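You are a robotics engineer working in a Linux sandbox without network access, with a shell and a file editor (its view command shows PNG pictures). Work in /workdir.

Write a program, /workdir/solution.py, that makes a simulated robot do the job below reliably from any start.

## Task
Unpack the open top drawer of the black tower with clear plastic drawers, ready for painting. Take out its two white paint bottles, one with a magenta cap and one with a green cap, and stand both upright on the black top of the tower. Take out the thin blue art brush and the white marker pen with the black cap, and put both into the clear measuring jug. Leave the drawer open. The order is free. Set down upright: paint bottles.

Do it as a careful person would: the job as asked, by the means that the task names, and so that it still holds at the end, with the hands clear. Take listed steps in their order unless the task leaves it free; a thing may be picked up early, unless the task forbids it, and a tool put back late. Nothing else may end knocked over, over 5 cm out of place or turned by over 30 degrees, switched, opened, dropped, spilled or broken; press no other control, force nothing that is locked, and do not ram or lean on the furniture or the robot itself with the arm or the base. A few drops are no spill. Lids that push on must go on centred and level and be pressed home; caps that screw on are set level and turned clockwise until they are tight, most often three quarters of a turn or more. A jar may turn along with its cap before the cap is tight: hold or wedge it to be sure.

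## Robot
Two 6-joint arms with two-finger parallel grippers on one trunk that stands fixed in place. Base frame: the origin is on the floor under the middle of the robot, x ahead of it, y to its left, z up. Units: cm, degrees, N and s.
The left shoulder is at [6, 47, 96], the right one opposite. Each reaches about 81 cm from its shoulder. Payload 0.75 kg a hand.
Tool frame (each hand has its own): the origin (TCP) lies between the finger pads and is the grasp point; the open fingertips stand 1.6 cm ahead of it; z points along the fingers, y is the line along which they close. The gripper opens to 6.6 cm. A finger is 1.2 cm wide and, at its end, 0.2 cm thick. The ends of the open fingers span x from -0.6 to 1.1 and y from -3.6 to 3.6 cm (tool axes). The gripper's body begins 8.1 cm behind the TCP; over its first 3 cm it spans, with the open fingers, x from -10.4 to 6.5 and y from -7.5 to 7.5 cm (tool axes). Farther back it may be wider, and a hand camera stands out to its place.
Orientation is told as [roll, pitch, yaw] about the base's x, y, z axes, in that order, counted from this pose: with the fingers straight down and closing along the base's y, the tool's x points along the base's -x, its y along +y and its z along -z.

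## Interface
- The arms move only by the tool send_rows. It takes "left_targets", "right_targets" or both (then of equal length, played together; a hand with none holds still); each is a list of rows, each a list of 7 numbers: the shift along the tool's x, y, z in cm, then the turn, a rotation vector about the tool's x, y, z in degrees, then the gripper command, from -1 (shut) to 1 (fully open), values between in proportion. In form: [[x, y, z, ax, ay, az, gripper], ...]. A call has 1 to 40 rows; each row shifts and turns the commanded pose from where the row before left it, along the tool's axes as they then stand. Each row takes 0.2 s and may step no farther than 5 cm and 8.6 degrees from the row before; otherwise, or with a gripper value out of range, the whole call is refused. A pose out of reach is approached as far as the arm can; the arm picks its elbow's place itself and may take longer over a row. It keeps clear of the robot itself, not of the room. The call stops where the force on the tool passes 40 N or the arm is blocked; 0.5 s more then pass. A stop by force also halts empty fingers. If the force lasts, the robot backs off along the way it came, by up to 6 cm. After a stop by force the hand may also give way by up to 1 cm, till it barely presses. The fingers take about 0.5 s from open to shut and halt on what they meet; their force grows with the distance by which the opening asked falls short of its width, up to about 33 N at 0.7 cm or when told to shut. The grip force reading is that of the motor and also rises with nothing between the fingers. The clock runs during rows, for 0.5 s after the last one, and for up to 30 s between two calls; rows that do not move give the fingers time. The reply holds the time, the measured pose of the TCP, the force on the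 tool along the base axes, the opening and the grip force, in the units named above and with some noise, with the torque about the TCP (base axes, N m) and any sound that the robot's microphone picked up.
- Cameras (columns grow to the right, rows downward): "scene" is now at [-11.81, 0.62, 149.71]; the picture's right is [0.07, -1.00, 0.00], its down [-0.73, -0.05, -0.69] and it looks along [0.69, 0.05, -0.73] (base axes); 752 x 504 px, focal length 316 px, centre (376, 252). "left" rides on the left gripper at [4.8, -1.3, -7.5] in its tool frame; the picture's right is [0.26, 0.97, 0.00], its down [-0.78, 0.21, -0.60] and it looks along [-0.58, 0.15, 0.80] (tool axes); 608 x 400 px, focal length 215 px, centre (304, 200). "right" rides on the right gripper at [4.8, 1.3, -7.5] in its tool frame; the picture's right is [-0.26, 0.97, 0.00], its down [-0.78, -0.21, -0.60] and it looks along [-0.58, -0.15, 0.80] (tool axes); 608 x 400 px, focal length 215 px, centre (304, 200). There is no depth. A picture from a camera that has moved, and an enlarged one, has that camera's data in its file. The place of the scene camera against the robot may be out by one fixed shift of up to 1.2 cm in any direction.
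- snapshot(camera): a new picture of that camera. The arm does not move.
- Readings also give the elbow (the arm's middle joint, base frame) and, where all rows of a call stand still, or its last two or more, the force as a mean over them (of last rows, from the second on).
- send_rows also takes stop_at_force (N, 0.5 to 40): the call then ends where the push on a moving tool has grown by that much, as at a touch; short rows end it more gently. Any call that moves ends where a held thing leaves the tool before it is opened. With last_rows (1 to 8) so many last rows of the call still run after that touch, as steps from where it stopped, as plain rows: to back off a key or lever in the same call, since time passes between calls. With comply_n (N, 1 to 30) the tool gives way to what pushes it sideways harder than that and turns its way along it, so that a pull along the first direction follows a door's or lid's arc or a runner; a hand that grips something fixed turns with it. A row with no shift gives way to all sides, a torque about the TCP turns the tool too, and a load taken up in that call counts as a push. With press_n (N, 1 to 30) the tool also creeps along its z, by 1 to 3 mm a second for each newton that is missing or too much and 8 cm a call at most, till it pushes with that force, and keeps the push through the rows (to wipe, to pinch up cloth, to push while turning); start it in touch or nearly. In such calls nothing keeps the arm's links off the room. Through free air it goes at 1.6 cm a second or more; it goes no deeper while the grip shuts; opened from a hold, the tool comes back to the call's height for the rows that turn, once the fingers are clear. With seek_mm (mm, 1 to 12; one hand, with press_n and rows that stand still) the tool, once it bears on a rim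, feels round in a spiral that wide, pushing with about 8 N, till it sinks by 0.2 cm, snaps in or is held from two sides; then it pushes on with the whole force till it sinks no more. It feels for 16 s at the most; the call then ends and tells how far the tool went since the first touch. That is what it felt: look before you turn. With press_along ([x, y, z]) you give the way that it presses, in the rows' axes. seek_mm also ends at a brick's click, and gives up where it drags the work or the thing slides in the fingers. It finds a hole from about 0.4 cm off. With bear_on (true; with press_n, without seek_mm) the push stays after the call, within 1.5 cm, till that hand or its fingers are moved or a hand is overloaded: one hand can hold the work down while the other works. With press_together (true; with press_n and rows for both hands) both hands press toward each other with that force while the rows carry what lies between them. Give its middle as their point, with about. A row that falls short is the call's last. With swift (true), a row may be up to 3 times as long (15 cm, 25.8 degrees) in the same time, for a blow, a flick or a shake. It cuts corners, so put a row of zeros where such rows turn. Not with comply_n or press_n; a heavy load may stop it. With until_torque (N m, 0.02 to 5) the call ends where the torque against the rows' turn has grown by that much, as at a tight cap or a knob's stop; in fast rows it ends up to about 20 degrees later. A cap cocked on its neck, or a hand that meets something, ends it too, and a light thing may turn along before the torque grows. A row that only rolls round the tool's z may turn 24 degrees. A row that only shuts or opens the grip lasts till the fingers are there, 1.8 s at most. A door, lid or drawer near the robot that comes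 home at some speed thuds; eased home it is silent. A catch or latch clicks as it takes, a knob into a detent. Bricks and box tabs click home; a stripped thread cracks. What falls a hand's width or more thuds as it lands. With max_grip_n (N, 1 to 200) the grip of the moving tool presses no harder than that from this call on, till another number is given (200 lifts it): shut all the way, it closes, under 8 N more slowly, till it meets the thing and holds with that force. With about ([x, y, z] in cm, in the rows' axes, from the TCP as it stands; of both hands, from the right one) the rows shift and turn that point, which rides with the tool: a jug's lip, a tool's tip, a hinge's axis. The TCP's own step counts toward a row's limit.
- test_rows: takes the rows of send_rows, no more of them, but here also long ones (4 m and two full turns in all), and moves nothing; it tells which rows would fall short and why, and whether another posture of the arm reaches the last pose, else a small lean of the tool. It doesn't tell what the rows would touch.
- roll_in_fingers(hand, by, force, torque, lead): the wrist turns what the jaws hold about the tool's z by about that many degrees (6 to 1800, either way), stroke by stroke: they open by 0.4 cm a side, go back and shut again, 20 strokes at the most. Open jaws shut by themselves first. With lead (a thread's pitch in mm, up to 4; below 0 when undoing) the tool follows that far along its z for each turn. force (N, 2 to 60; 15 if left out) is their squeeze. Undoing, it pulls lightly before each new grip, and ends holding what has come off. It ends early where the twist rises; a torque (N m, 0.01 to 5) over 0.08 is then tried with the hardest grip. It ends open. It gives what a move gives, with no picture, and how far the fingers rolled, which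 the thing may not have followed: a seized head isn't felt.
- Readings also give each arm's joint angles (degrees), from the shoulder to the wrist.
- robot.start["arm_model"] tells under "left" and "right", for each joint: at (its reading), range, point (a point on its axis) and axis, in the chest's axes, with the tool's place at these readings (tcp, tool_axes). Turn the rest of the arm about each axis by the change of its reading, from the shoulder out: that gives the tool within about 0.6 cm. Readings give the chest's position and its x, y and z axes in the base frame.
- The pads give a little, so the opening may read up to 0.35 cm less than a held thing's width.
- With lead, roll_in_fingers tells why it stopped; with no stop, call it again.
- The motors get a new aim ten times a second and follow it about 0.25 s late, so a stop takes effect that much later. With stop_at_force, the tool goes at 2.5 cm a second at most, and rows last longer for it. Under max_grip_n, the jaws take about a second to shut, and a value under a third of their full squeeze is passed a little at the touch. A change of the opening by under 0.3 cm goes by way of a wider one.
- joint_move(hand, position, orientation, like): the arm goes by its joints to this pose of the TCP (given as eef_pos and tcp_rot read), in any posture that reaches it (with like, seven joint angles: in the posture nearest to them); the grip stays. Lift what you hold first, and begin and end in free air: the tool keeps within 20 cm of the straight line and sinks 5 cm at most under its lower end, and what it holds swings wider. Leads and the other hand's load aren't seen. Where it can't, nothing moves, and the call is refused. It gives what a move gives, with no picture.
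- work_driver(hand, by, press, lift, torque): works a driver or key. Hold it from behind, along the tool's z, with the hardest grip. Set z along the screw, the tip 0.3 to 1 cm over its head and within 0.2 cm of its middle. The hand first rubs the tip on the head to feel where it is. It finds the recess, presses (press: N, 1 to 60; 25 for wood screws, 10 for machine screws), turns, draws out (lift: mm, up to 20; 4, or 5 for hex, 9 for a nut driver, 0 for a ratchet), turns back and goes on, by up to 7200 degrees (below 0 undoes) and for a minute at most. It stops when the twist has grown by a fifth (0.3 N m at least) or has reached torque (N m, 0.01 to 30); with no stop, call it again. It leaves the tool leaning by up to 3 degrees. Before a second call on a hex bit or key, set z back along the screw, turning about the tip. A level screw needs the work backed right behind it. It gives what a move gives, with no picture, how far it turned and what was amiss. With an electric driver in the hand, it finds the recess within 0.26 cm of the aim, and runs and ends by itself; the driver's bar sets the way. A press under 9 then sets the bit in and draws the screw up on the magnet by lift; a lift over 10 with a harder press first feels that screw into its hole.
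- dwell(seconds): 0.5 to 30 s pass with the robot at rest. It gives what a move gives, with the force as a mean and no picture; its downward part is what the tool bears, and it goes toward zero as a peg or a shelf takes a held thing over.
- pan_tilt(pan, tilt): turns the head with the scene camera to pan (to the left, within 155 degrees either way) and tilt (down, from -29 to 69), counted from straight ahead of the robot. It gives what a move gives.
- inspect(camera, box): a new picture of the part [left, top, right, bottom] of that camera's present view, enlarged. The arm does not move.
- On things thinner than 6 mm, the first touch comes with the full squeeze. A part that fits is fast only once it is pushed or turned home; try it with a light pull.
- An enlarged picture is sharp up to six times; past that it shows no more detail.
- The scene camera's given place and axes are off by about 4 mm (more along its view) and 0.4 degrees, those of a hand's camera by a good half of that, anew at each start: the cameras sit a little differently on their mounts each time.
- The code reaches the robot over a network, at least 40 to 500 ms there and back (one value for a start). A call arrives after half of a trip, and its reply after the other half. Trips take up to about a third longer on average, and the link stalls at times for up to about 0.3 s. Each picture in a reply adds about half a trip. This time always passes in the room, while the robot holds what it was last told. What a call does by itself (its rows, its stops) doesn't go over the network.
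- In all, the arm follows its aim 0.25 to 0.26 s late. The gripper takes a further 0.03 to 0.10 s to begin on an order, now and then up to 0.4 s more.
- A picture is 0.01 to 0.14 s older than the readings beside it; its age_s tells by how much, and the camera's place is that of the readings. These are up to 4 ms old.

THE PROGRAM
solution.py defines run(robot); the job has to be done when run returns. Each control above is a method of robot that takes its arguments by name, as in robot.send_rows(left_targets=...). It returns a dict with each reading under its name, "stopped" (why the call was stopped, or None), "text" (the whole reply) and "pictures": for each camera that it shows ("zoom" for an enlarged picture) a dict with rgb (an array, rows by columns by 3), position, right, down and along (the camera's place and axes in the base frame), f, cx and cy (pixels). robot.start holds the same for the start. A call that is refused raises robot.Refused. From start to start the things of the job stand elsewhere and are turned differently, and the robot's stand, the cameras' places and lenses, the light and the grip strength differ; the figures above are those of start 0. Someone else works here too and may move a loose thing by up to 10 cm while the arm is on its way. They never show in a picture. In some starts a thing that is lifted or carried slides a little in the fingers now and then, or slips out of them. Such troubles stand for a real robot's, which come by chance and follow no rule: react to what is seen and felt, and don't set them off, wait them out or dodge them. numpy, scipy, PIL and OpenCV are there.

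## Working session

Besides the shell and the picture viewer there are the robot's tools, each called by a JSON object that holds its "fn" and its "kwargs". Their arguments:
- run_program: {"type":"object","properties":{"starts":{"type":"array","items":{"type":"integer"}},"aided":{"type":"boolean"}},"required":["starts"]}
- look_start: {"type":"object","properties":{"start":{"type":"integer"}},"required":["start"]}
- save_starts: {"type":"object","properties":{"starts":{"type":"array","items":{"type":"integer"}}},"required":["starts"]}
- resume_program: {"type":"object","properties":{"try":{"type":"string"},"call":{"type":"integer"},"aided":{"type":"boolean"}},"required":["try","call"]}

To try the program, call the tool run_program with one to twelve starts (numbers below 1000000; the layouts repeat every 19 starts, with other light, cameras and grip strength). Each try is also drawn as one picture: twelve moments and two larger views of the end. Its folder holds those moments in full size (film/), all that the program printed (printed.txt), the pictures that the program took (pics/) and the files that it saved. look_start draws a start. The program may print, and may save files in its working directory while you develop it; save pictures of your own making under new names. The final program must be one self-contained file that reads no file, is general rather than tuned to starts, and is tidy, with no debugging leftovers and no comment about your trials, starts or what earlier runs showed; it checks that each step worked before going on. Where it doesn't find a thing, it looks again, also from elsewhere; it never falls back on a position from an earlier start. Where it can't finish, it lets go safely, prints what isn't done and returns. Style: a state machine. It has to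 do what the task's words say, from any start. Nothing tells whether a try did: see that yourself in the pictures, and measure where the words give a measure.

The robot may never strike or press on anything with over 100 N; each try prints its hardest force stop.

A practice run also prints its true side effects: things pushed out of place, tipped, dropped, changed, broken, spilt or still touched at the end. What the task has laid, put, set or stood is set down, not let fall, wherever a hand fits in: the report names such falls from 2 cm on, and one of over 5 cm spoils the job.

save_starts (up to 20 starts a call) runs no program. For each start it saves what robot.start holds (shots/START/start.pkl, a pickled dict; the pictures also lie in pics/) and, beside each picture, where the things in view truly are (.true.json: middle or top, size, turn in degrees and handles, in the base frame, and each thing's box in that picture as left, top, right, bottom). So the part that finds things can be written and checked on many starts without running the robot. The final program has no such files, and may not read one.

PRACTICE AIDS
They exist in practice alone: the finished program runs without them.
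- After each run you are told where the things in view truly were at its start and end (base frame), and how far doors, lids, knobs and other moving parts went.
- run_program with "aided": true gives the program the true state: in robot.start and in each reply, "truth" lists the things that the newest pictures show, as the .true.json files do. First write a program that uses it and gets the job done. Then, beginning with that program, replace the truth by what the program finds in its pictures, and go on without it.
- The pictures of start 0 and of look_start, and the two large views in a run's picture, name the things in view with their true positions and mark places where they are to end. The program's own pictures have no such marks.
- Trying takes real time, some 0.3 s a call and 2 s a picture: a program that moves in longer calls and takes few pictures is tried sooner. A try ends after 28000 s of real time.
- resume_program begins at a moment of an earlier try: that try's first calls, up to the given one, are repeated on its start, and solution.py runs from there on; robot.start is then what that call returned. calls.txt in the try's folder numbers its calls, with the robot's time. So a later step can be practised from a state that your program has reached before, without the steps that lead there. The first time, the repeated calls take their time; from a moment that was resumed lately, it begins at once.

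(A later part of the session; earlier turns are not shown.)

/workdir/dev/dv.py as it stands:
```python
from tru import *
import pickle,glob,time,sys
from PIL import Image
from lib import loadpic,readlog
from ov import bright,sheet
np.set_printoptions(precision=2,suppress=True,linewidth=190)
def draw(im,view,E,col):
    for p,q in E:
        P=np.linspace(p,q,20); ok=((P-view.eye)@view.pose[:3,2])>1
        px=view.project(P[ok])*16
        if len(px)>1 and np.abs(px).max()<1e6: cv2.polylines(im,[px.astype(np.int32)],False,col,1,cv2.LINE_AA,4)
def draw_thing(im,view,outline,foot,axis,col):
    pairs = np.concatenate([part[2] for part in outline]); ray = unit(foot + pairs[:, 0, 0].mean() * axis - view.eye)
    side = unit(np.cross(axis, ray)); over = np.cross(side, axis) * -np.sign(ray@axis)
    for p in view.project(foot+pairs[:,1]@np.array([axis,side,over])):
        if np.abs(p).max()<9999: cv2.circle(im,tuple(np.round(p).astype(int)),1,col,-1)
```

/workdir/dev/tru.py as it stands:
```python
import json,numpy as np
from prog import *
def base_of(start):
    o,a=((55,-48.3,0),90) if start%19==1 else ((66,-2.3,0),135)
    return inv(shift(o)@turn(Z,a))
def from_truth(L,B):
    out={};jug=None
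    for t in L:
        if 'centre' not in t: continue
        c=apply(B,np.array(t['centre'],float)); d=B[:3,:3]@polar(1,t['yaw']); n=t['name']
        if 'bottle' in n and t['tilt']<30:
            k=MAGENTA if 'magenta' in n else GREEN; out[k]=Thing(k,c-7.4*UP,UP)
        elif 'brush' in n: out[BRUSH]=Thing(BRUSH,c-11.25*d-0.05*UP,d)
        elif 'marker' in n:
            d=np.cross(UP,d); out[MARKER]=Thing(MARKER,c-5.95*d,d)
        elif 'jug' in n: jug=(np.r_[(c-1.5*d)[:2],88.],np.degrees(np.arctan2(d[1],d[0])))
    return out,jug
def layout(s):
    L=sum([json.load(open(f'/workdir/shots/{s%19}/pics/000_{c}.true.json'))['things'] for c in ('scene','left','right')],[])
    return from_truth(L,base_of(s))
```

```bash
cd /workdir; cat src/d_find.py; cat dev/wrap.py dev/t_re.py
```

```text
# ---------------------------------------------------------------- the things in the pictures

def ramp(x, full):
    return np.clip(x / full, 0, 1)


def light(c):
    return c.mean(-1)


def magenta(c):
    return np.maximum(np.minimum(c[..., 0] - c[..., 1], 1.5 * (c[..., 2] - c[..., 1])), 0)


def green(c):
    return np.maximum(c[..., 1] - c[..., 0] - 1.5 * np.maximum(c[..., 2] - c[..., 1], 0) - 0.1, 0)


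def blue(c):
    return c[..., 2] - 0.6 * c[..., 0] - 0.4 * c[..., 1]


def grey(c):
    return 1 - ramp(np.abs(c[..., 0] - c[..., 2]) + np.abs(c[..., 0] - c[..., 1]) - 0.25, 0.3)


# How well the colours (log RGB) just inside and just outside an outline fit a part of a thing.
def differs(inside, outside):
    return ramp(norm(inside - outside) - 0.03, 0.3)


def is_lighter(inside, outside):
    step = light(inside) - light(outside)
    return np.maximum(ramp(step, 0.3), 0.6 * ramp(-step, 0.15)) * grey(inside)


def is_white(inside, outside):
    return differs(inside, outside) * grey(inside) * (1 - ramp(light(outside) - light(inside) - 0.2, 0.4))


def is_black(inside, outside):
    return ramp(light(outside) - light(inside) - 0.03, 0.45) * grey(inside)


def is_blue(inside, outside):
    step = 0.7 * (light(outside) - light(inside)) + blue(inside) - blue(outside)
    return ramp(step, 0.55) * ramp(blue(inside) - 0.02, 0.15)


def is_not_blue(inside, outside):
    return differs(inside, outside) * (1 - ramp(blue(inside) - 0.1, 0.2))


def lenient(look):
    return lambda inside, outside: 0.2 + 0.8 * look(inside, outside)


def veiled(look):
    return lambda inside, outside: look(inside + 0.8 * (inside - outside), outside)


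def is_tinted(tint):
    return lambda inside, outside: ramp(tint(inside) - tint(outside), 0.6) ** 0.7


# Pairs of points (inside, outside), each as (along the axis, sideways, over the end's edge).
# They come two by two, on the left and on the right of the thing.
def sides(places, radii, step):
    return [[(s, k * max(r - step, 0), 0), (s, k * (r + step), 0)] for s, r in np.broadcast(places, radii) for k in (-1, 1)]


def end(s, way, radius, step, angles=(0,)):
    return [[(s + k * way * step, *polar(way * (radius + k * step), 90 + side * a)[:2]) for k in (-1, 1)]
            for a in angles for side in (-1, 1)]


def lengthwise(*places):
    return [[(inside, 0, 0), (outside, 0, 0)] for inside, outside in places]


def bottle_outline(tint):
    return ((is_tinted(tint), 0.55, sides((13.7, 14.3, 14.9), 1.55, 0.3) + end(15.2, 1, 1.5, 0.25, (15, 50))),
            (lenient(is_white), 0.25, sides((6, 7.4, 8.8, 10.2), 2.6, 0.3)),
            (lenient(differs), 0.2, sides((1, 2.6, 4.2), 2.6, 0.3) + end(0.1, -1, 2.5, 0.3, (15, 45))))


def vessel_outline(foot, rim, height):
    places = np.linspace(1, height - 1.5, 9)
    return ((is_lighter, 0.5, sides(places, np.interp(places, (0, height), (foot, rim)), 0.24)),
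            (is_lighter, 0.4, end(0, -1, foot, 0.2, range(7, 76, 13))),
            (differs, 0.1, end(height, 1, rim, 0.2, range(7, 76, 13))))


BRUSH_PLACES = np.arange(1, 16, 1.45)
OUTLINES = {
    MAGENTA: bottle_outline(magenta),
    GREEN: bottle_outline(green),
    MARKER: ((is_black, 0.5, sides((9.7, 10.6, 11.5, 12.3), 1.0, 0.33) + end(12.9, 1, 0.9, 0.3)),
             (is_white, 0.35, sides((0.6, 1.8, 3, 6.9, 8), 0.9, 0.28) + end(0, -1, 0.85, 0.3)),
             (is_black, 0.15, lengthwise((9.8, 8), (11.8, 2.6), (11, 1), (10.4, 7.2)))),
    BRUSH: ((is_blue, 0.7, sides(BRUSH_PLACES, np.interp(BRUSH_PLACES, (0, 11), (0.17, 0.42)), 0.3)
             + lengthwise((15.6, 17.2), (0.8, -0.8))),
            (is_not_blue, 0.3, sides((17.2, 18.4, 19.9, 20.9), 0.3, 0.3))),
}
JUG_OUTLINE, CUP_OUTLINE = vessel_outline(JUG_FOOT, JUG_RIM, JUG_HEIGHT), vessel_outline(CUP_FOOT, CUP_RIM, CUP_HEIGHT)
HANDLE_OUTLINE = ((is_lighter, 1.0, sides(np.arange(3.6, 12.5, 0.8), 0.8, 0.28)),)


def likeness(outline, view, foot, axis, hidden=0.2):
    """From 0 to 1, how well the view shows a thing with this outline at each of these places."""
    pairs = np.concatenate([part[2] for part in outline])
    ray = unit(foot + pairs[:, 0, 0].mean() * axis - view.eye)
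    side = unit(np.cross(axis, ray))
    over = np.cross(side, axis) * -np.sign((ray * axis).sum(-1, keepdims=True))
    axes = np.stack(np.broadcast_arrays(axis, side, over), 1).astype(np.float32)
    closer = 1 - np.clip(7 * norm(foot + pairs[:, 0, 0].mean() * axis - view.eye).mean() / view.f, 0.4, 1)
    pairs = pairs + closer * (pairs.mean(1, keepdims=True) - pairs) * [0, 1, 1]
    points = foot[:, None].astype(np.float32) + pairs.reshape(-1, 3).astype(np.float32) @ axes
    pixels = view.project(points)
    colours = view.sample(view.log, pixels).reshape(len(foot), -1, 2, 3)
    seen = view.sample(view.open, pixels).reshape(len(foot), -1, 2).all(-1) & (colours[..., 0] > 2.48).all(-1)
    if pairs[..., 1].max() < 1.5:       # a thin thing shows nothing end on
        seen &= np.abs(unit(points[:, ::2] - view.eye.astype(np.float32)) @ axes[:, 0, :, None])[..., 0] < 0.92
    score, first = 1.0, 0
    for look, weight, part in outline:
        some, first = slice(first, first + len(part)), first + len(part)
        fit = np.where(seen[:, some], look(colours[:, some, 0], colours[:, some, 1]), hidden)
        both = np.minimum(fit[:, ::2], fit[:, 1::2])
        score = score * (0.7 * both.mean(1) + 0.3 * fit.mean(1) + 0.01) ** weight
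    return score


def search(outline, views, place_of, seeds, steps, penalty=lambda p: 0, hidden=0.2, either=0.6):
    """The best (score, foot, axis) near the seeds, which place_of turns into feet and axes.

    hidden is the score of what is not in view; either, how far one view alone is enough.
    """
    def score_of(p):
        scores = np.array([likeness(outline, view, *place_of(p), hidden) for view in views])
        return either * scores.max(0) + (1 - either) * scores.mean(0) - penalty(p)

    if not len(seeds):
        return 0.0, None, None
    points, scores = seeds, np.concatenate([score_of(p) for p in np.array_split(seeds, len(seeds) // 4000 + 1)])
    for k in range(7):
        best = np.argsort(-scores)[:max(40 >> k, 5)]
        trials = points[RNG.choice(best, 400)] + RNG.normal(size=(400, len(steps))) * steps * 0.72 ** k
        points, scores = np.vstack([points[best], trials]), np.r_[scores[best], score_of(trials)]
    near = (scores >= scores.max() - 0.015) & (np.abs(points - points[scores.argmax()]) < 3 * steps).all(1)
    foot, axis = place_of(points[near].mean(0)[None])
    return scores.max(), foot[0], np.broadcast_to(axis, (1, 3))[0]


def search_near(outline, views, place_of, steps):
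    """The parameters are mostly within a few steps of zero, but any one of them may be far off."""
    count = 6000
    seeds = 2.5 * RNG.normal(size=(count, len(steps))) * RNG.uniform(0, 1, (count, 1))
    seeds[::2] = 0.3 * seeds[::2] + np.eye(len(steps))[RNG.integers(len(steps), size=count // 2)] * RNG.uniform(-16, 16, (count // 2, 1))
    return search(outline, views, place_of, seeds * steps, steps, lambda p: 0.035 * np.log1p((p / steps) ** 2 / 12).sum(1), 0.45, 0)


def find_upright(outline, views, ground, outside):
    """outside tells how far a place lies beyond where the thing can stand."""
    grid = vec(*np.mgrid[-20:50:0.4, -20:20:0.4]).reshape(-1, 2)
    return search(outline, views, lambda p: (vec(*p.T, ground), UP), grid[outside(grid) < 0], np.array([0.3, 0.3]),
                  lambda p: ramp(outside(p), 2))


def find_lying(kind, views, ground, outside):
    """Seeds are laid along each straight edge in the pictures."""
    height, seeds = ground + kind.rest, [np.zeros((0, 3))]
    for view in views:
        rays = view.rays(view.segments()) @ view.pose[:3, :3].T
        rays = rays[((height - view.eye[2]) * rays[..., 2] > 0).all(1)]
        ends = view.eye[:2] + rays[..., :2] * (height - view.eye[2]) / rays[..., 2:]
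        for a, b in ends[outside(ends.mean(1)) < 0]:
            yaw, side, s = (x.ravel() for x in np.meshgrid(
                np.degrees(np.arctan2(*(b - a)[::-1])) + [0, 180], [-1, 0, 1], np.arange(-0.4, 0.41, 0.08)))
            middle = np.r_[(a + b) / 2, 0] + polar(s * kind.length, yaw) + polar(side * kind.rest, yaw + 90)
            seeds.append(vec(middle[:, 0], middle[:, 1], yaw))
    seeds = np.concatenate(seeds)

    def place_of(p):
        return vec(p[:, 0], p[:, 1], height) - polar(kind.length / 2, p[:, 2]), polar(1, p[:, 2])

    def penalty(p):
        half = polar(kind.length / 2 if ground == FLOOR_Z else 1, p[:, 2])[:, :2]
        return ramp(np.maximum(outside(p[:, :2] + half), outside(p[:, :2] - half)) - 0.5, 2)

    return search(OUTLINES[kind], views, place_of, seeds[penalty(seeds) < 0.5], np.array([0.35, 0.35, 2.5]), penalty)


def find_near(thing, view):
    """The thing, shifted and turned a little; the view tells little about a shift along its ray."""
    axes = frame(np.zeros(3), unit(thing.middle() - view.eye), thing.axis)

    def place_of(p):
        axis = turn(Z, p[:, 3])[:, :3, :3] @ thing.axis
        return thing.middle() + apply(axes, p[:, :3]) - thing.kind.length / 2 * axis, axis

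    return search_near(OUTLINES[thing.kind], [view], place_of, np.array([0.4, 0.25, 0.1, 2.0]))


def find_held(held, tool, views):
    """The held thing, slid and swung between the pads."""
    pinch = held.at(-held.foot @ held.axis)

    def place_of(p):
        pose = tool @ shift(pinch) @ twist(p) @ shift(-pinch)
        return apply(pose, held.foot), pose[:, :3, :3] @ held.axis

    return search_near(OUTLINES[held.kind], views, place_of, np.array([0.3, 0.1, 0.3, 0.8, 3.5, 0.8]))


def find_in_jug(kind, views, jug):
    """A stick that stands or leans in the jug, either end down."""
    def within(p, radius):
        return p * np.minimum(radius / np.maximum(norm(p), 0.1), 1)[:, None]

    def place_of(p):
        low, high = within(p[:, :2], JUG_FOOT - 0.6), within(p[:, 2:4], JUG_RIM - 0.7)
        rise = np.minimum(np.sqrt(kind.length ** 2 - norm(high - low) ** 2), JUG_HEIGHT - JUG_FLOOR)
        low, axis, other_end = vec(*low.T, JUG_FLOOR + 0.3), unit(vec(*(high - low).T, rise)), p[:, 4:] > 0
        return jug + np.where(other_end, low + kind.length * axis, low), np.where(other_end, -axis, axis)

    outline = [(veiled(look), weight, pairs) for look, weight, pairs in OUTLINES[kind]]
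    return search(outline, views, place_of, RNG.uniform(-5, 5, (20000, 5)), np.array([0.6, 0.6, 0.6, 0.6, 0.01]), either=0.2)


def find_jug(views):
    """Score, foot, and the ways in which the handle may point."""
    score, foot, _ = find_upright(JUG_OUTLINE, views, TOP_Z, lambda p: np.abs(p).max(-1) - TOP_HALF + 3)
    ways = np.arange(0, 360, 2)
    fit = np.mean([likeness(HANDLE_OUTLINE, view, foot + polar(JUG_HANDLE, ways), UP) for view in views], 0)
    fit, least, handles = fit.copy(), fit.max() - 0.08, []
    while fit.max() > least and len(handles) < 3:
        handles.append(ways[fit.argmax()])
        fit[np.abs((ways - handles[-1] + 180) % 360 - 180) < 20] = -1
    return score, foot, handles


def find_cups(views, jug):
    cups = []
    while len(cups) < 4:
        def outside(p):
            return np.max([np.abs(p).max(-1) - TOP_HALF + 1] + [7.5 - norm(p - foot[:2]) for foot in cups + [jug]], 0)

        score, foot, _ = find_upright(CUP_OUTLINE, views, TOP_Z, outside)
        if score < 0.5:
            break
        cups.append(foot)
    return cups


def bare_top(views):
    """On a grid of 0.5 cm, the distance from whatever is not seen to be the bare black top."""
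    grid = vec(*np.mgrid[-19:19.1:0.5, -19:19.1:0.5], TOP_Z)
    bare = np.zeros(grid.shape[:2], bool)
    for view in views:
        pixels = view.project(grid)
        shade, seen = light(view.sample(view.log, pixels)), view.sample(view.open, pixels) > 0
        if seen.mean() > 0.2:
            bare |= seen & (shade < np.percentile(shade[seen], 25) + 0.35)
    bare = cv2.morphologyEx(bare.astype(np.uint8), cv2.MORPH_CLOSE, np.ones((5, 5), np.uint8))
    return 0.5 * cv2.distanceTransform(bare, cv2.DIST_L2, 5)


"""Development wrapper: logs calls, states, detections and views."""
import os; os.environ['OMP_NUM_THREADS']='1'
import pickle,time,functools,numpy as np,prog
from lib import Rec
np.set_printoptions(precision=2,suppress=True,linewidth=200)
def go(robot,entry=None):
    robot=Rec(robot); out=open('trace.txt','w'); ev=open('events.pkl','wb'); views=[]
    def say(*a): print(f'[{robot._n}]',*a,file=out,flush=True)
    def event(*a): pickle.dump((robot._n,)+a,ev); ev.flush()
    J=prog.Job; job=J(robot); prog.print=lambda *a:(print(*a),say('PRINT',*a))
    def vid(v):
        v=getattr(v,'orig',v)
        if not hasattr(v,'n'):
            v.n=len(views); views.append(1); event('view',v.n,v.pose,np.packbits(v.open),getattr(v,'call',None))
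        return v.n
    oi=prog.View.__init__
    def init(s,*a): oi(s,*a); s.call=robot._n; s.orig=s
    prog.View.__init__=init
    def state(name):
        f=getattr(J,name)
        @functools.wraps(f)
        def g(s):
            t=time.process_time(); say('==',name,s.kind and s.kind.name)
            try: return f(s)
            finally:
                if s.world:
                    event('state',name,s.kind and s.kind.name,{k.name:(t.foot,t.axis) for k,t in s.world.things.items()},s.world.jug,s.world.handles,s.held and (s.held.foot,s.held.axis),s.hand.tool,s.arm.errors,s.arm.base)
                    say('   end',name,'tcp',s.hand.tool[:3,3],'q',s.hand.q,'gap',s.hand.gap,'front',s.world.front,'cpu %.1f'%(time.process_time()-t),*(['held',s.held.foot,s.held.axis] if s.held else []))
        setattr(J,name,g)
    for n in [n for n in 'locate learn_arm survey approach take_aim take carry check_load set_down lay_down release recover give_up finish withdraw'.split() if hasattr(J,n)]: state(n)
    def finder(name):
        f=getattr(prog,name)
        def g(*a,**k):
            r=f(*a,**k); vs=([x for x in a if isinstance(x,list) and x and isinstance(x[0],prog.View)]+[[a[-1]]])[0]
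            k0=a[0]; nm=getattr(getattr(k0,'kind',k0),'name',None) or ([k.name for k,o in prog.OUTLINES.items() if o is k0]+['cup' if k0 is prog.CUP_OUTLINE else 'jug'])[0]
            ids=[vid(v) for v in vs]; gr=[x for x in a if isinstance(x,float)]
            if not(name=='find_upright' and nm=='jug'):
                say('  ',name,nm[:7],*gr,ids,'%.2f'%r[0],*r[1:]); event('find',name,nm,ids,r,gr)
            return r
        setattr(prog,name,g)
    for n in 'find_upright find_lying find_near find_held find_in_jug find_jug'.split(): finder(n)
    oc=prog.calibrate
    def cal(arm,view,q,*a):
        b=arm.tool(q); r=oc(arm,view,q,*a); say('   calibrate %.1f'%r[0],prog.untwist(prog.inv(b)@arm.tool(q))); return r
    prog.calibrate=cal
    for n in ('best_grasp','best_put','best_detour'):
        def mk(n,f):
            def g(s,*a): r=f(s,*a); say('  ',n,r[0],'cost %.1f'%r[-1]); return r
            return g
        setattr(prog.Choice,n,mk(n,getattr(prog.Choice,n)))
    of=prog.Hand.follow
    def fol(s,path):
        try: of(s,path)
        finally: event('follow',path[0],path[-1],s.q,s.lead,job.held is not None and job.kind.bottle,len(path))
    prog.Hand.follow=fol
    ot=prog.Hand.touch_down
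    def td(s,*a):
        z=s.tool[2,3]; r=ot(s,*a); say('   touch',r,'from %.2f to %.2f'%(z,s.tool[2,3]),'tips %.2f'%prog.apply(s.tool,np.array([[x,y*(s.gap/2+.2),1.6] for x in(-.2,.5) for y in (-1,1)]))[:,2].min(),*(['foot',prog.apply(s.tool,job.held.foot)] if job.held else [])); return r
    prog.Hand.touch_down=td
    job.run()
"re-run find_near / find_held / find_in_jug on logged views, against the truth"
from ev import *
np.set_printoptions(precision=1,suppress=True,linewidth=170)
what=sys.argv[1]; res={}
for R in runs(*sys.argv[2:]):
    for i,e in enumerate(R.ev):
        if e[1]!='find' or e[2]!=what: continue
        k=NAMES[e[3]]; vs=[R.view(n) for n in e[4]]; T=truth_at(R,e[0])[0].get(k)
        st=[s for s in R.ev[:i] if s[1]=='state'][-1]; nx=[s for s in R.ev[i:] if s[1]=='state'][0]
        if T is None or T.n<e[0]-1: continue
        if what=='find_near': r=find_near(Thing(k,*st[4][k.name]),vs[0])
        elif what=='find_held': r=find_held(Thing(k,*st[7]),nx[8],vs)
        else:
            if T.middle()[2]<88: continue
            w=World(None,47.2); w.things={NAMES[n]:Thing(NAMES[n],*x) for n,x in nx[4].items()}
            r=find_in_jug(k,[v.without(w.hulls(None,False)) for v in vs],nx[5])
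        def err(r):
            f=Thing(k,r[1],r[2])
            if k is BRUSH and what!='find_near': return norm(f.middle()-T.middle()-0)
            if what=='find_near' and k.bottle: return norm(f.at(14.3)-T.at(14.3))
            return f.away_from(T) if T.sure else norm(f.middle()-T.middle())
        res.setdefault(k.name[:3] if not k.bottle else 'bot',[]).append((e[5][0],err(e[5]),r[0],err(r),R.start,e[0]))
for k,x in res.items():
    x=np.array(x); ok=x[:,0]>.3; print(k,len(x),'old err rms %.2f max %.1f'%(np.sqrt((x[ok,1]**2).mean()),x[ok,1].max()),'new rms %.2f max %.1f'%(np.sqrt((x[ok,3]**2).mean()),x[ok,3].max()),'low scores',np.sort(x[:,2])[:6].round(2).tolist())
    for r in x[np.argsort(-x[:,3])[:4]]: print('    old %.2f %.1f new %.2f %.1f start %d call %d'%tuple(r))
```

```bash
cd /workdir/dev; ls ../runs | tail -30; cat ev.py; cat t_jug.py; cat t_plan.py
```

```text
002_start0
003_start0
003_start1
004_start1
005_start0
006_start0
006_start19
007_start0
008_start0
009_start1
009_start2
009_start3
009_start4
010_start2
011_start5
011_start6
012_start10
012_start11
012_start12
012_start13
012_start14
012_start15
012_start16
012_start17
012_start20
012_start7
012_start8
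012_start9
from dv import *
import os
NAMES={k.name:k for k in KINDS}
class Run:
    def __init__(s,run):
        if not os.path.isdir(f'/workdir/runs/{run}'): run=os.path.basename(glob.glob(f'/workdir/runs/{run}*')[0])
        s.run=run; s.start=int(run.split('start')[1].split('_')[0]); s.ev=[]; f=open(f'/workdir/runs/{run}/events.pkl','rb')
        while True:
            try: s.ev.append(pickle.load(f))
            except EOFError: break
        s.log=readlog(run); s.B=base_of(s.start); s.vs={e[2]:e for e in s.ev if e[1]=='view'}; s.cache={}
        s.pic=dict(zip([l[0] for l in s.log if l[1] in('inspect','snapshot')],sorted([f for f in glob.glob(f'/workdir/runs/{run}/pics/*.png') if '/000_' not in f],key=lambda f:int(os.path.basename(f).split('_')[0]))))
    def view(s,n):
        if n not in s.cache:
            _,_,_,pose,op,call=s.vs[n][:6]; f=s.pic[call]
            v=View(loadpic(f),pose); v.open=np.unpackbits(op)[:v.open.size].reshape(v.open.shape); v.call=call; s.cache[n]=v
        return s.cache[n]
    def raw(s,call):
        "latest truth entries up to call, in the tower frame"
        out={}
        for n,_,_,r in s.log:
            if n>call: break
            for t in r.get('truth') or []: out[t['name']]=(n,t)
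        return out
    def truth(s,call): return from_truth([t for n,t in s.raw(call).values()],s.B)
def show(run,ids,out='/workdir/v/a.png',cols=2,least=.5,scale=1,marks=True):
    R=Run(run); ims=[]
    for n in ids:
        v=R.view(n); im=bright(v.rgb,.8)
        if marks: im[v.open==0]=im[v.open==0]*.7+np.array([0,0,40])
        for e in R.ev:
            if marks and e[1]=='find' and n in e[4] and e[5][0]>least and e[5][1] is not None:
                if e[3] in('jug','cup'): draw_thing(im,v,JUG_OUTLINE if e[3]=='jug' else CUP_OUTLINE,e[5][1],UP,(255,0,0))
                else: draw_thing(im,v,OUTLINES[NAMES[e[3]]],e[5][1],e[5][2],(0,255,255) if e[2]=='find_lying' else (255,255,0))
        cv2.putText(im,f'{n} c{v.call}',(4,16),0,.5,(255,255,255)); ims.append(cv2.resize(im,None,fx=scale,fy=scale,interpolation=cv2.INTER_AREA if scale<1 else cv2.INTER_CUBIC))
    sheet(ims,cols,out)
def truth_at(R,call):
    "things (any pose), jug, cups as last seen up to this call"
    T={};jug=None;cups=[]
    for n,_,_,r in R.log:
        if n>call: break
        L=r.get('truth') or []; C={}
        for t in L:
            if 'centre' in t: C.setdefault(t['name'],[]).append((apply(R.B,np.array(t['centre'],float)),t))
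        for name,l in C.items():
            c,t=l[0]; d=R.B[:3,:3]@polar(1,t.get('yaw',0))
            if 'paint bottle' in name:
                k=MAGENTA if 'magenta' in name else GREEN; lids=[x for x,_ in C.get('lid',[]) if abs(norm(x-c)-6.9)<.4]
                a=UP if t['tilt']<2 or not lids else unit(lids[0]-c); T[k]=Thing(k,c-7.4*a,a); T[k].sure=t['tilt']<2 or bool(lids); T[k].n=n
            elif name=='marker pen':
                cap=C.get('marker cap'); a=unit(cap[0][0]-c) if cap else np.cross(UP,d); T[MARKER]=Thing(MARKER,c-5.95*a,a); T[MARKER].sure=bool(cap) or abs(t['tilt']-90)<3; T[MARKER].n=n
            elif 'brush' in name: 
                lo,hi=t['foot_top_z']; el=0 if hi-lo<1.3 else np.arcsin(min((hi-lo-.15)/22.5,1)); a=d*np.cos(el)+UP*np.sin(el)
                T[BRUSH]=Thing(BRUSH,c-11.25*a,a); T[BRUSH].sure=el==0; T[BRUSH].n=n; T[BRUSH].other=Thing(BRUSH,c-11.25*a*[1,1,-1],a*[1,1,-1])
            elif 'jug' in name: jug=(np.r_[(c-1.5*d)[:2],88.],np.degrees(np.arctan2(d[1],d[0]))%360)
            elif 'cup' in name and len(l)>=len(cups): cups=[np.r_[x[:2],88.] for x,_ in l]
    return T,jug,cups
def runs(*pats): return [Run(p.split('/')[-2]) for pat in pats for p in sorted(glob.glob(f'/workdir/runs/{pat}*/events.pkl'))]
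if __name__=='__main__':
    show(sys.argv[1],[int(x) for x in sys.argv[2].split(',')],marks='raw' not in sys.argv,cols=3 if '3' in sys.argv[3:] else 2)
from ev import *
import prog
np.set_printoptions(precision=2,suppress=True,linewidth=170)
out={}
for R in runs(*sys.argv[1:]):
    for e in R.ev:
        if e[1]=='find' and e[2]=='find_jug' and len(e[4])==2:
            st=[s for s in R.ev if s[1]=='state' and s[0]>=e[0]][0]
            if st[2]!='survey' or e[5][0]<.45: continue
            w=World(None,47.2); w.things={NAMES[n]:Thing(NAMES[n],*x) for n,x in st[4].items()}
            vs=[R.view(n).without(w.hulls(None,False)) for n in e[4]]
            raw=R.raw(e[0]+12); raw0=R.raw(e[0])
            def inj(name):
                x=[t for n,t in raw0.values() if name in t['name'] and 'centre' in t]
                return bool(x) and apply(R.B,np.array(x[0]['centre'],float))[2]>88
            key=(inj('marker pen'),inj('brush'))
            for k in (MARKER,BRUSH):
                if not key[0] and np.random.rand()<.6: continue
                out.setdefault((k.name,key),[]).append(find_in_jug(k,vs,e[5][1])[0])
for k in sorted(out): print(k,np.sort(out[k]))
from tru import *
import time,sys
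np.set_printoptions(precision=1,suppress=True,linewidth=170)
for s in map(int,sys.argv[1:]):
    arm=Arm('right' if s==1 else 'left',base_of(s)); w=World(arm,47.2); w.things,(w.jug,h)=layout(s); w.handles=[h]
    w.cups=[np.array([-8.7,1.0,88]),np.array([-8.7,-10,88])]
    def spots(p):
        edge=np.abs(p[...,:2]).max(-1)
        sh=apply(arm.base,arm.shoulder[:3,3])
        return 3*np.exp(-(line_distance(p[...,:2],w.jug[:2],sh[:2])/7)**2)+2*np.exp((edge-15)/1.2)+np.where(norm((p-w.jug)[...,:2])<8,np.inf,0)
    q=np.array([-36.9,-1.3,61,0,120,-36.8]) if s!=1 else np.array([0,-19.2,90.8,0,108.9,0])
    print('start',s,'jug',w.jug[:2],flush=True)
    for k in KINDS:
        t0=time.time(); c=Choice(w,k,spots); th=w.things[k]; p,cost=c.best_grasp(th); t1=time.time(); det=''
        if cost>13 and not th.upright():
            f,m,whole=c.best_detour(th); det='detour %.1f'%whole
            if whole+4<cost: th=th.moved(m); w.things[k]=th; p,c2=c.best_grasp(th); det+=' then %.1f'%c2
        tool,gap,_=[x[0] for x in c.grasps(th,p[None])]; held=th.moved(inv(tool)); foot,axis=held.foot,held.axis
        qg=arm.solve(tool); pp,pc=c.best_put(held,qg); put=c.puts(foot,axis,pp[None])[0][0]; t2=time.time()
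        qp=arm.solve(put); load=thing_balls(k,foot,axis); wd=k.width(p[1])
        p1=plan_path(w,q,arm.solve(backed(tool,6.5)),gap); t3=time.time()
        p2=plan_path(w,arm.solve(shift(3*UP)@tool),arm.solve(shift(3.5*UP)@put),wd-.3,held); t4=time.time()
        c1=p1 is not None and w.clearance(even(p1,200),gap).min(); c2=p2 is not None and w.clearance(even(p2,200),wd-.3,load,k).min()
        w.things[k]=held.moved(put)
        print(' %-7s cost %4.1f put %4.1f'%(k.name[:7],cost,pc),p[:3],'clr %.1f %.1f paths %.1f %.1f'%(w.clearance(qg,gap,None,k,FLOOR_Z),w.clearance(qp,wd,load,k,TOP_Z),c1,c2),'elbow %.0f %.0f'%(qg[2],qp[2]),'foot',w.things[k].foot,'h %.1f'%pp[5],det,flush=True)
        q=arm.solve(backed(put,6.5))
        if k is MARKER: del w.things[k]
```

```bash
cd /workdir/dev; sed -i "s/        if T is None or T.n<e\[0\]-1: continue/        if T is None or T.n<e[0]-1: continue\n        if R.run.startswith('012_start16') and what=='find_in_jug' and e[0]>int(os.environ.get('CUT',150)): continue/" t_re.py; grep -n "set_down\|PRINT" ../runs/012_start16/trace.txt | head -40; (time python3 t_re.py find_in_jug 011 012) > /tmp/o1 2>&1 & (time python3 t_jug.py 011 012_start1[0-5] 012_start[789]) > /tmp/o2 2>&1; wait; cat /tmp/o1 /tmp/o2
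```

```text
50:[25] == set_down magenta paint bottle
52:[33]    end set_down tcp [ 16.64  10.29 105.22] q [ -37.2   19.3   96.7 -114.    31.6  117.7] gap 5.37 front 47.2 cpu 0.1
77:[46] PRINT carry: stopped in row 10 (left hand): the held thing left the tool; the commanded pose is now the measured one
121:[63] == set_down green paint bottle
123:[70]    end set_down tcp [ 16.55   5.5  107.33] q [-48.2  17.5  80.4  31.9  32.  -42.9] gap 5.41 front 47.2 cpu 0.1
180:[95] == set_down marker pen
181:[100]    end set_down tcp [ 14.37  -9.48 109.1 ] q [-33.   26.5  62.5  18.2  36.9 154.7] gap 3.2 front 47.2 cpu 0.1
240:[124] == set_down art brush
241:[128]    end set_down tcp [ 13.19 -10.08 100.95] q [ -24.1   33.2   64.9  -32.3   34.4 -147.6] gap 0.03 front 47.2 cpu 0.0 held [-10.64  -0.05  11.98] [ 0.74  0.02 -0.67]
242:[128] PRINT set_down: stopped in row 7 (left hand): the held thing left the tool; the commanded pose is now the measured one
317:[144] PRINT Not done: art brush
mar 36 old err rms 5.91 max 22.3 new rms 6.04 max 25.6 low scores [0.24, 0.25, 0.28, 0.3, 0.49, 0.51]
    old 0.25 26.8 new 0.24 26.5 start 16 call 133
    old 0.34 20.3 new 0.28 25.6 start 16 call 140
    old 0.33 22.3 new 0.30 22.4 start 16 call 144
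    old 0.26 21.6 new 0.25 20.6 start 16 call 136
art 20 old err rms 1.78 max 5.9 new rms 1.17 max 2.7 low scores [0.16, 0.17, 0.17, 0.26, 0.5, 0.53]
    old 0.28 26.4 new 0.26 24.7 start 16 call 136
    old 0.22 24.4 new 0.17 24.2 start 16 call 140
    old 0.21 24.0 new 0.17 24.1 start 16 call 133
    old 0.21 24.4 new 0.16 23.6 start 16 call 144

real	0m55.819s
user	0m54.021s
sys	0m1.137s
('art brush', (np.False_, np.False_)) [0.15 0.16 0.16 0.17 0.17 0.17 0.17 0.18 0.18 0.18 0.18 0.19 0.19 0.19 0.21]
('art brush', (np.True_, np.False_)) [0.21 0.21 0.21 0.21 0.21 0.21 0.21 0.21 0.21 0.21 0.21 0.21 0.21]
('art brush', (np.True_, np.True_)) [0.5  0.53 0.53 0.57 0.6  0.64 0.65 0.67 0.68 0.7  0.71 0.74 0.75 0.79]
('marker pen', (np.False_, np.False_)) [0.25 0.27 0.28 0.29 0.29 0.29 0.3  0.3  0.3  0.3  0.31 0.31 0.31 0.31 0.31 0.32 0.32 0.32 0.33 0.33]
('marker pen', (np.True_, np.False_)) [0.54 0.62 0.74 0.75 0.78 0.8  0.81 0.82 0.85 0.86 0.89 0.91 0.92]
('marker pen', (np.True_, np.True_)) [0.49 0.51 0.53 0.56 0.56 0.65 0.67 0.73 0.76 0.83 0.86 0.87 0.88 0.92]

real	1m23.856s
user	1m21.754s
sys	0m3.044s
```

```bash
cd /workdir/dev; (CUT=126 python3 t_re.py find_in_jug 011 012) > /tmp/o1 2>&1 & (python3 t_plan.py 11 12 13 17 1 16 7) > /tmp/o2 2>&1; wait; cat /tmp/o1 /tmp/o2
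```

```text
mar 32 old err rms 2.95 max 6.7 new rms 1.59 max 5.0 low scores [0.49, 0.51, 0.53, 0.54, 0.56, 0.56]
    old 0.83 3.6 new 0.81 5.0 start 17 call 130
    old 0.81 5.7 new 0.74 4.7 start 12 call 97
    old 0.87 5.0 new 0.76 4.2 start 7 call 117
    old 0.59 0.9 new 0.68 2.0 start 6 call 110
art 16 old err rms 1.78 max 5.9 new rms 1.18 max 2.7 low scores [0.5, 0.53, 0.53, 0.6, 0.6, 0.61]
    old 0.74 0.4 new 0.73 2.7 start 20 call 163
    old 0.68 1.8 new 0.60 2.6 start 10 call 126
    old 0.84 0.3 new 0.61 1.5 start 15 call 119
    old 0.73 0.8 new 0.67 0.8 start 8 call 120
start 11 jug [10.3 10. ]
 magenta cost  0.9 put  1.0 [ 1.  14.3 63. ] clr 3.6 3.0 paths 3.1 1.8 elbow 84 71 foot [11.8 -5.2 88. ] h 1.3 
 green p cost  1.4 put  1.9 [ 0.  14.3 63. ] clr 4.9 2.9 paths 3.8 1.8 elbow 88 69 foot [ 13.5 -13.5  88. ] h 2.6 
 marker  cost 12.5 put 11.1 [ 0.  11.4 67. ] clr 2.1 1.4 paths 2.9 1.9 elbow 94 56 foot [  8.3   9.4 103.8] h 2.4 
 art bru cost 16.5 put  1.8 [ 0.  15.5 70. ] clr 2.7 2.3 paths 2.8 2.5 elbow 75 66 foot [11.3  9.3 89.1] h 0.1 detour 11.3 then 2.2
start 12 jug [ 8.  -1.2]
 magenta cost  1.5 put  1.4 [ 1.  14.3 71. ] clr 3.1 2.9 paths 2.5 1.8 elbow 109 73 foot [ 13.1 -13.1  88. ] h 1.2 
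 green p cost  1.4 put  1.3 [ 0.  14.3 79. ] clr 2.6 2.8 paths 3.1 1.8 elbow 103 86 foot [13.5 13.5 88. ] h 0.8 
 marker  cost 16.0 put 15.2 [ 0.  11.4 73. ] clr 2.1 1.2 paths 3.0 2.0 elbow 96 53 foot [  6.4  -1.1 104.5] h 3.0 detour 16.6
 art bru cost  9.7 put  2.2 [ 0.  15.5 62. ] clr 2.7 2.2 paths 1.7 -0.1 elbow 71 66 foot [  9.1  -1.3 111.7] h 0.2 
start 13 jug [11.5  8. ]
 magenta cost  2.5 put  0.7 [ 1.  14.3 87. ] clr 1.5 3.0 paths 2.5 1.4 elbow 94 78 foot [10.8 -8.9 88. ] h 2.5 
 green p cost  4.8 put  4.2 [ 1.  14.3 55. ] clr 1.9 2.0 paths 3.7 0.4 elbow 90 69 foot [ 15.2 -15.2  88. ] h 1.9 
 marker  cost 11.0 put 10.2 [ 0.  11.4 67. ] clr 2.1 1.5 paths 2.9 1.9 elbow 94 59 foot [  9.3   8.7 103.8] h 2.4 
 art bru cost 12.5 put  3.7 [ 0.  15.5 86. ] clr 0.8 1.8 paths 0.7 0.0 elbow 67 70 foot [13.2  7.6 89.9] h 0.9 
start 17 jug [9.  2.3]
 magenta cost  6.6 put  1.6 [ 1.  14.3 55. ] clr 0.6 3.0 paths 2.7 -0.3 elbow 87 65 foot [ 12.9 -11.4  88. ] h 1.8 
 green p cost  2.5 put  2.7 [ 1.  14.3 63. ] clr 3.3 2.6 paths 3.6 1.8 elbow 115 70 foot [13.2 14.3 88. ] h 2.7 
 marker  cost 13.8 put 13.2 [ 0.  11.4 67. ] clr 2.1 1.5 paths 3.0 1.9 elbow 94 54 foot [  7.3   2.4 104.3] h 2.7 detour 14.9
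 art bru cost  5.1 put  2.4 [ 1.  15.5 62. ] clr 2.5 2.1 paths 1.8 1.2 elbow 71 67 foot [10.6  2.6 89.4] h 0.4 
start 1 jug [6.3 9.4]
 magenta cost 10.5 put  1.1 [ 1.  14.3 55. ] clr 0.2 2.8 paths 2.2 0.2 elbow 68 79 foot [ 11.5 -11.6  88. ] h 1.1 
 green p cost  1.2 put  1.3 [ 1.  14.3 63. ] clr 3.1 2.8 paths 4.0 1.7 elbow 67 86 foot [  2. -11.  88.] h 1.2 
 marker  cost 227.0 put  8.8 [ 0.  11.4 73. ] clr 2.6 1.1 paths 3.8 1.7 elbow 72 112 foot [ 7.9 11.6 91.1] h 2.1 detour 11.9 then 9.1
 art bru cost  6.5 put  3.5 [ 0.  15.5 86. ] clr 3.0 1.7 paths 2.5 2.3 elbow 57 108 foot [ 8.  10.5 89.7] h 0.7 
start 16 jug [ 10.9 -10.8]
 magenta cost  1.2 put  0.9 [ 1.  14.3 79. ] clr 2.1 2.8 paths 3.5 1.7 elbow 96 85 foot [12. 12. 88.] h 1.5 
 green p cost  6.1 put  2.5 [ 1.  14.3 55. ] clr 0.9 2.0 paths 3.8 0.6 elbow 94 76 foot [13.3  4.3 88. ] h 0.7 
 marker  cost 15.3 put 13.5 [ 0.  11.4 73. ] clr 2.1 1.3 paths 3.0 2.0 elbow 96 55 foot [  9.1 -11.6 104.5] h 3.0 detour 15.7
 art bru cost  3.2 put  3.2 [ 1.  15.5 70. ] clr 3.0 1.9 paths 3.3 -0.1 elbow 90 72 foot [ 12.6 -10.5  89.9] h 0.9 
start 7 jug [8.2 2.9]
 magenta cost  4.7 put  0.8 [ 1.  14.3 87. ] clr 1.0 3.0 paths 1.8 0.8 elbow 97 78 foot [ 11.3 -11.3  88. ] h 0.6 
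 green p cost  3.9 put  2.2 [ 1.  14.3 55. ] clr 1.3 2.7 paths 3.8 -0.2 elbow 92 72 foot [13.8 13.8 88. ] h 0.7 
 marker  cost 15.3 put 14.6 [ 0.  11.4 67. ] clr 2.1 1.3 paths 2.9 1.9 elbow 94 54 foot [  7.    2.7 104.6] h 2.9 detour 15.8
 art bru cost  5.1 put  2.8 [ 0.  15.5 70. ] clr 2.9 2.1 paths 3.1 2.5 elbow 93 65 foot [  7.3   3.5 111.8] h 0.4 
```

```bash
cd /workdir/dev; sed -n 160,245p ../runs/012_start16/trace.txt | cut -c1-220
```

```text
[89] == carry marker pen
[89]    best_put [-0.37 -0.05 11.94 -0.01 -0.06  2.94] cost 12.7
[90]    end carry tcp [ 15.73 -10.14 117.19] q [-30.   21.4  58.9   7.4  36.6 150.4] gap 1.68 front 47.2 cpu 1.5 held [1.77 0.01 0.15] [-0.84  0.03  0.54]
[90] == check_load marker pen
[91]    calibrate 7.7 [ 0.05 -0.02  0.03  0.04 -0.08 -0.07]
[92]    find_held marker  [23, 24] 0.52 [ 14.86 -10.91 118.49] [-0.23  0.19 -0.95]
[92]    find_jug jug [23, 24] 0.73 [ 10.73 -11.02  88.  ] [np.int64(190), np.int64(72)]
[92]    find_upright magenta 88.0 [23, 24] 0.85 [11.96 12.36 88.  ] [0. 0. 1.]
[92]    find_upright green p 88.0 [23, 24] 0.87 [12.88  4.32 88.  ] [0. 0. 1.]
[92]    end check_load tcp [ 15.7  -10.19 117.22] q [-30.   21.4  58.9   7.4  36.6 150.4] gap 1.68 front 47.2 cpu 1.6 held [1.64 0.09 0.36] [-0.83  0.03  0.56]
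[92] == carry marker pen
[92]    best_put [-0.36 -0.23 11.52  0.    0.    2.94] cost 12.0
[93]    end carry tcp [ 10.53 -11.27 107.19] q [-31.9  37.4  47.6  15.2  40.4 158. ] gap 1.68 front 47.2 cpu 1.3 held [1.64 0.09 0.36] [-0.83  0.03  0.56]
[93] == check_load marker pen
[94]    calibrate 7.7 [ 0.02 -0.01 -0.   -0.07 -0.   -0.04]
[95]    find_held marker  [25, 26] 0.58 [  9.41 -11.71 108.39] [-0.01  0.   -1.  ]
[95]    find_jug jug [25, 26] 0.62 [ 10.78 -10.94  88.  ] [np.int64(190), np.int64(72), np.int64(226)]
[95]    find_upright magenta 88.0 [25, 26] 0.85 [12.04 12.56 88.  ] [0. 0. 1.]
[95]    find_upright green p 88.0 [25, 26] 0.85 [13.    4.45 88.  ] [0. 0. 1.]
[95]    end check_load tcp [ 10.53 -11.29 107.21] q [-31.9  37.4  47.6  15.2  40.4 158. ] gap 1.68 front 47.2 cpu 1.9 held [1.65 0.07 0.34] [-0.83  0.03  0.56]
[95] == set_down marker pen
[100]    end set_down tcp [ 14.37  -9.48 109.1 ] q [-33.   26.5  62.5  18.2  36.9 154.7] gap 3.2 front 47.2 cpu 0.1
[100] == survey marker pen
[103]    calibrate 25.8 [ 0.06 -0.09  0.08  0.23  0.21  0.29]
[104]    find_jug jug [27, 28] 0.82 [ 10.88 -10.84  88.  ] [np.int64(72)]
[104]    find_lying magenta 66.5 [27, 28] 0.19 [32.48 13.28 69.1 ] [ 1.   -0.03  0.  ]
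[104]    find_upright magenta 66.5 [27, 28] 0.21 [ 18.02 -17.21  66.5 ] [0. 0. 1.]
[104]    find_lying magenta 88.0 [27, 28] 0.74 [11.1  11.81 90.6 ] [-0.76 -0.65  0.  ]
[104]    find_upright magenta 88.0 [27, 28] 0.98 [11.95 12.4  88.  ] [0. 0. 1.]
[104]    find_lying green p 66.5 [27, 28] 0.20 [32.46 11.98 69.1 ] [0.96 0.28 0.  ]
[104]    find_upright green p 66.5 [27, 28] 0.21 [ 18.02 -17.2   66.5 ] [0. 0. 1.]
[104]    find_lying green p 88.0 [27, 28] 0.70 [11.62  3.   90.6 ] [-0.68 -0.73  0.  ]
[104]    find_upright green p 88.0 [27, 28] 0.97 [12.99  4.26 88.  ] [0. 0. 1.]
[104]    find_lying marker  66.5 [27, 28] 0.21 [47.4   3.46 67.45] [-0.05  1.    0.  ]
[104]    find_lying marker  88.0 [27, 28] 0.30 [-19.23   8.3   88.95] [-0.03 -1.    0.  ]
[104]    find_in_jug marker  [27, 28] 0.83 [ 15.8   -9.73 100.34] [-0.45 -0.13 -0.89]
[104]    find_lying art bru 66.5 [27, 28] 0.97 [10.4  -5.   66.95] [0.97 0.26 0.  ]
[104]    end survey tcp [ 42.4    2.58 110.38] q [-34.2  -6.1  87.7  -5.2  91.   12.3] gap 6.6 front 47.2 cpu 6.7
[104] == approach art brush
[104]    best_grasp [ 0.   15.5  54.    0.01  0.39  3.39] cost 4.1
[106]    end approach tcp [28.51  0.79 73.61] q [ -43.5   37.6  112.9   98.8   16.7 -109.7] gap 4.29 front 47.2 cpu 2.5
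[106] == take_aim art brush
[107]    calibrate 9.2 [ 0.11 -0.1   0.02  0.18  0.22 -0.15]
[107]    find_near art bru [29] 0.76 [10.21 -5.19 66.7 ] [0.96 0.26 0.  ]
[107]    find_lying art bru 66.5 [29] 0.71 [10.42 -5.   66.95] [0.97 0.26 0.  ]
[107]    end take_aim tcp [28.56  0.89 73.51] q [ -43.5   37.6  112.9   98.8   16.7 -109.7] gap 4.29 front 47.2 cpu 0.5
[107] == take art brush
[111]    touch True from 69.41 to 68.43 tips 66.44
[113]    touch True from 68.40 to 68.17 tips 66.43
[115]    end take tcp [25.98 -0.77 70.57] q [ -41.6   45.1  105.3  102.3   16.7 -112. ] gap 0.64 front 47.2 cpu 0.1 held [-12.26   0.    10.45] [ 0.81 -0.   -0.59]
[115] == carry art brush
[115]    best_put [-0.45  0.63 -9.25  0.16 -0.07  0.21] cost 3.2
[116]    end carry tcp [24.24 -0.8  97.67] q [ -41.2   18.9   84.4   16.4   51.8 -113.4] gap 0.64 front 47.2 cpu 1.9 held [-12.26   0.    10.45] [ 0.81 -0.   -0.59]
[116] == check_load art brush
[117]    calibrate 12.8 [-0.12  0.03 -0.08 -0.26 -0.3   0.32]
[118]    find_held art bru [30, 31] 0.52 [ 23.84 -15.25  90.55] [-0.    0.92  0.39]
[118]    find_jug jug [30, 31] 0.46 [ 10.74 -10.87  88.  ] [np.int64(70), np.int64(234)]
[118]    find_upright magenta 88.0 [30, 31] 0.85 [11.67 12.26 88.  ] [0. 0. 1.]
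[118]    find_upright green p 88.0 [30, 31] 0.84 [12.81  4.12 88.  ] [0. 0. 1.]
[118]    end check_load tcp [24.33 -0.89 97.75] q [ -41.2   18.9   84.4   16.4   51.8 -113.4] gap 0.64 front 47.2 cpu 1.8 held [-12.1    0.09  10.58] [ 0.8  -0.   -0.61]
[118] == carry art brush
[118]    best_put [-0.43  0.63 -9.72  0.21 -0.04  0.44] cost 3.0
[119]    end carry tcp [ 18.67 -10.3  121.29] q [ -23.7   16.    60.2  -20.2   40.1 -151.5] gap 0.64 front 47.2 cpu 1.9 held [-12.1    0.09  10.58] [ 0.8  -0.   -0.61]
[119] == check_load art brush
[120]    calibrate 5.0 [ 0.12 -0.01 -0.06 -0.05  0.23 -0.23]
[121]    find_held art bru [32, 33] 0.60 [ 12.57 -13.44 106.95] [0.28 0.21 0.94]
[121]    find_jug jug [32, 33] 0.74 [ 10.76 -10.99  88.  ] [np.int64(190), np.int64(74), np.int64(54)]
[121]    find_upright magenta 88.0 [32, 33] 0.85 [11.88 12.29 88.  ] [0. 0. 1.]
[121]    find_upright green p 88.0 [32, 33] 0.84 [12.96  4.41 88.  ] [0. 0. 1.]
[121]    end check_load tcp [ 18.66 -10.29 121.42] q [ -23.7   16.    60.2  -20.2   40.1 -151.5] gap 0.64 front 47.2 cpu 1.5 held [-10.64  -0.05  11.98] [ 0.74  0.02 -0.67]
[121] == carry art brush
[121]    best_put [ -0.71   0.35 -12.41   0.29  -0.01   0.82] cost 3.4
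[122]    end carry tcp [ 12.84  -9.88 109.48] q [ -24.4   29.7   58.   -29.5   37.4 -152.2] gap 0.63 front 47.2 cpu 1.3 held [-10.64  -0.05  11.98] [ 0.74  0.02 -0.67]
[122] == check_load art brush
[123]    calibrate 6.6 [ 0.01 -0.02 -0.01 -0.01 -0.07 -0.15]
[124]    find_held art bru [34, 35] 0.32 [ 8.32 -9.62 93.62] [ 0.2  -0.02  0.98]
[124]    find_jug jug [34, 35] 0.36 [  5.73 -12.08  88.  ] [np.int64(252), np.int64(100), np.int64(202)]
[124]    find_upright magenta 88.0 [34, 35] 0.83 [12.04 12.53 88.  ] [0. 0. 1.]
[124]    find_upright green p 88.0 [34, 35] 0.84 [12.74  4.15 88.  ] [0. 0. 1.]
[124]    end check_load tcp [ 12.85  -9.9  109.49] q [ -24.4   29.7   58.   -29.5   37.4 -152.2] gap 0.63 front 47.2 cpu 1.8 held [-10.64  -0.05  11.98] [ 0.74  0.02 -0.67]
[124] == set_down art brush
[128]    end set_down tcp [ 13.19 -10.08 100.95] q [ -24.1   33.2   64.9  -32.3   34.4 -147.6] gap 0.03 front 47.2 cpu 0.0 held [-10.64  -0.05  11.98] [ 0.74  0.02 -0.67]
[128] PRINT set_down: stopped in row 7 (left hand): the held thing left the tool; the commanded pose is now the measured one
[128] == recover art brush
[128]    end recover tcp [ 13.19 -10.08 100.95] q [ -24.1   33.2   64.9  -32.3   34.4 -147.6] gap 0.03 front 47.2 cpu 0.0
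[128] == survey art brush
```

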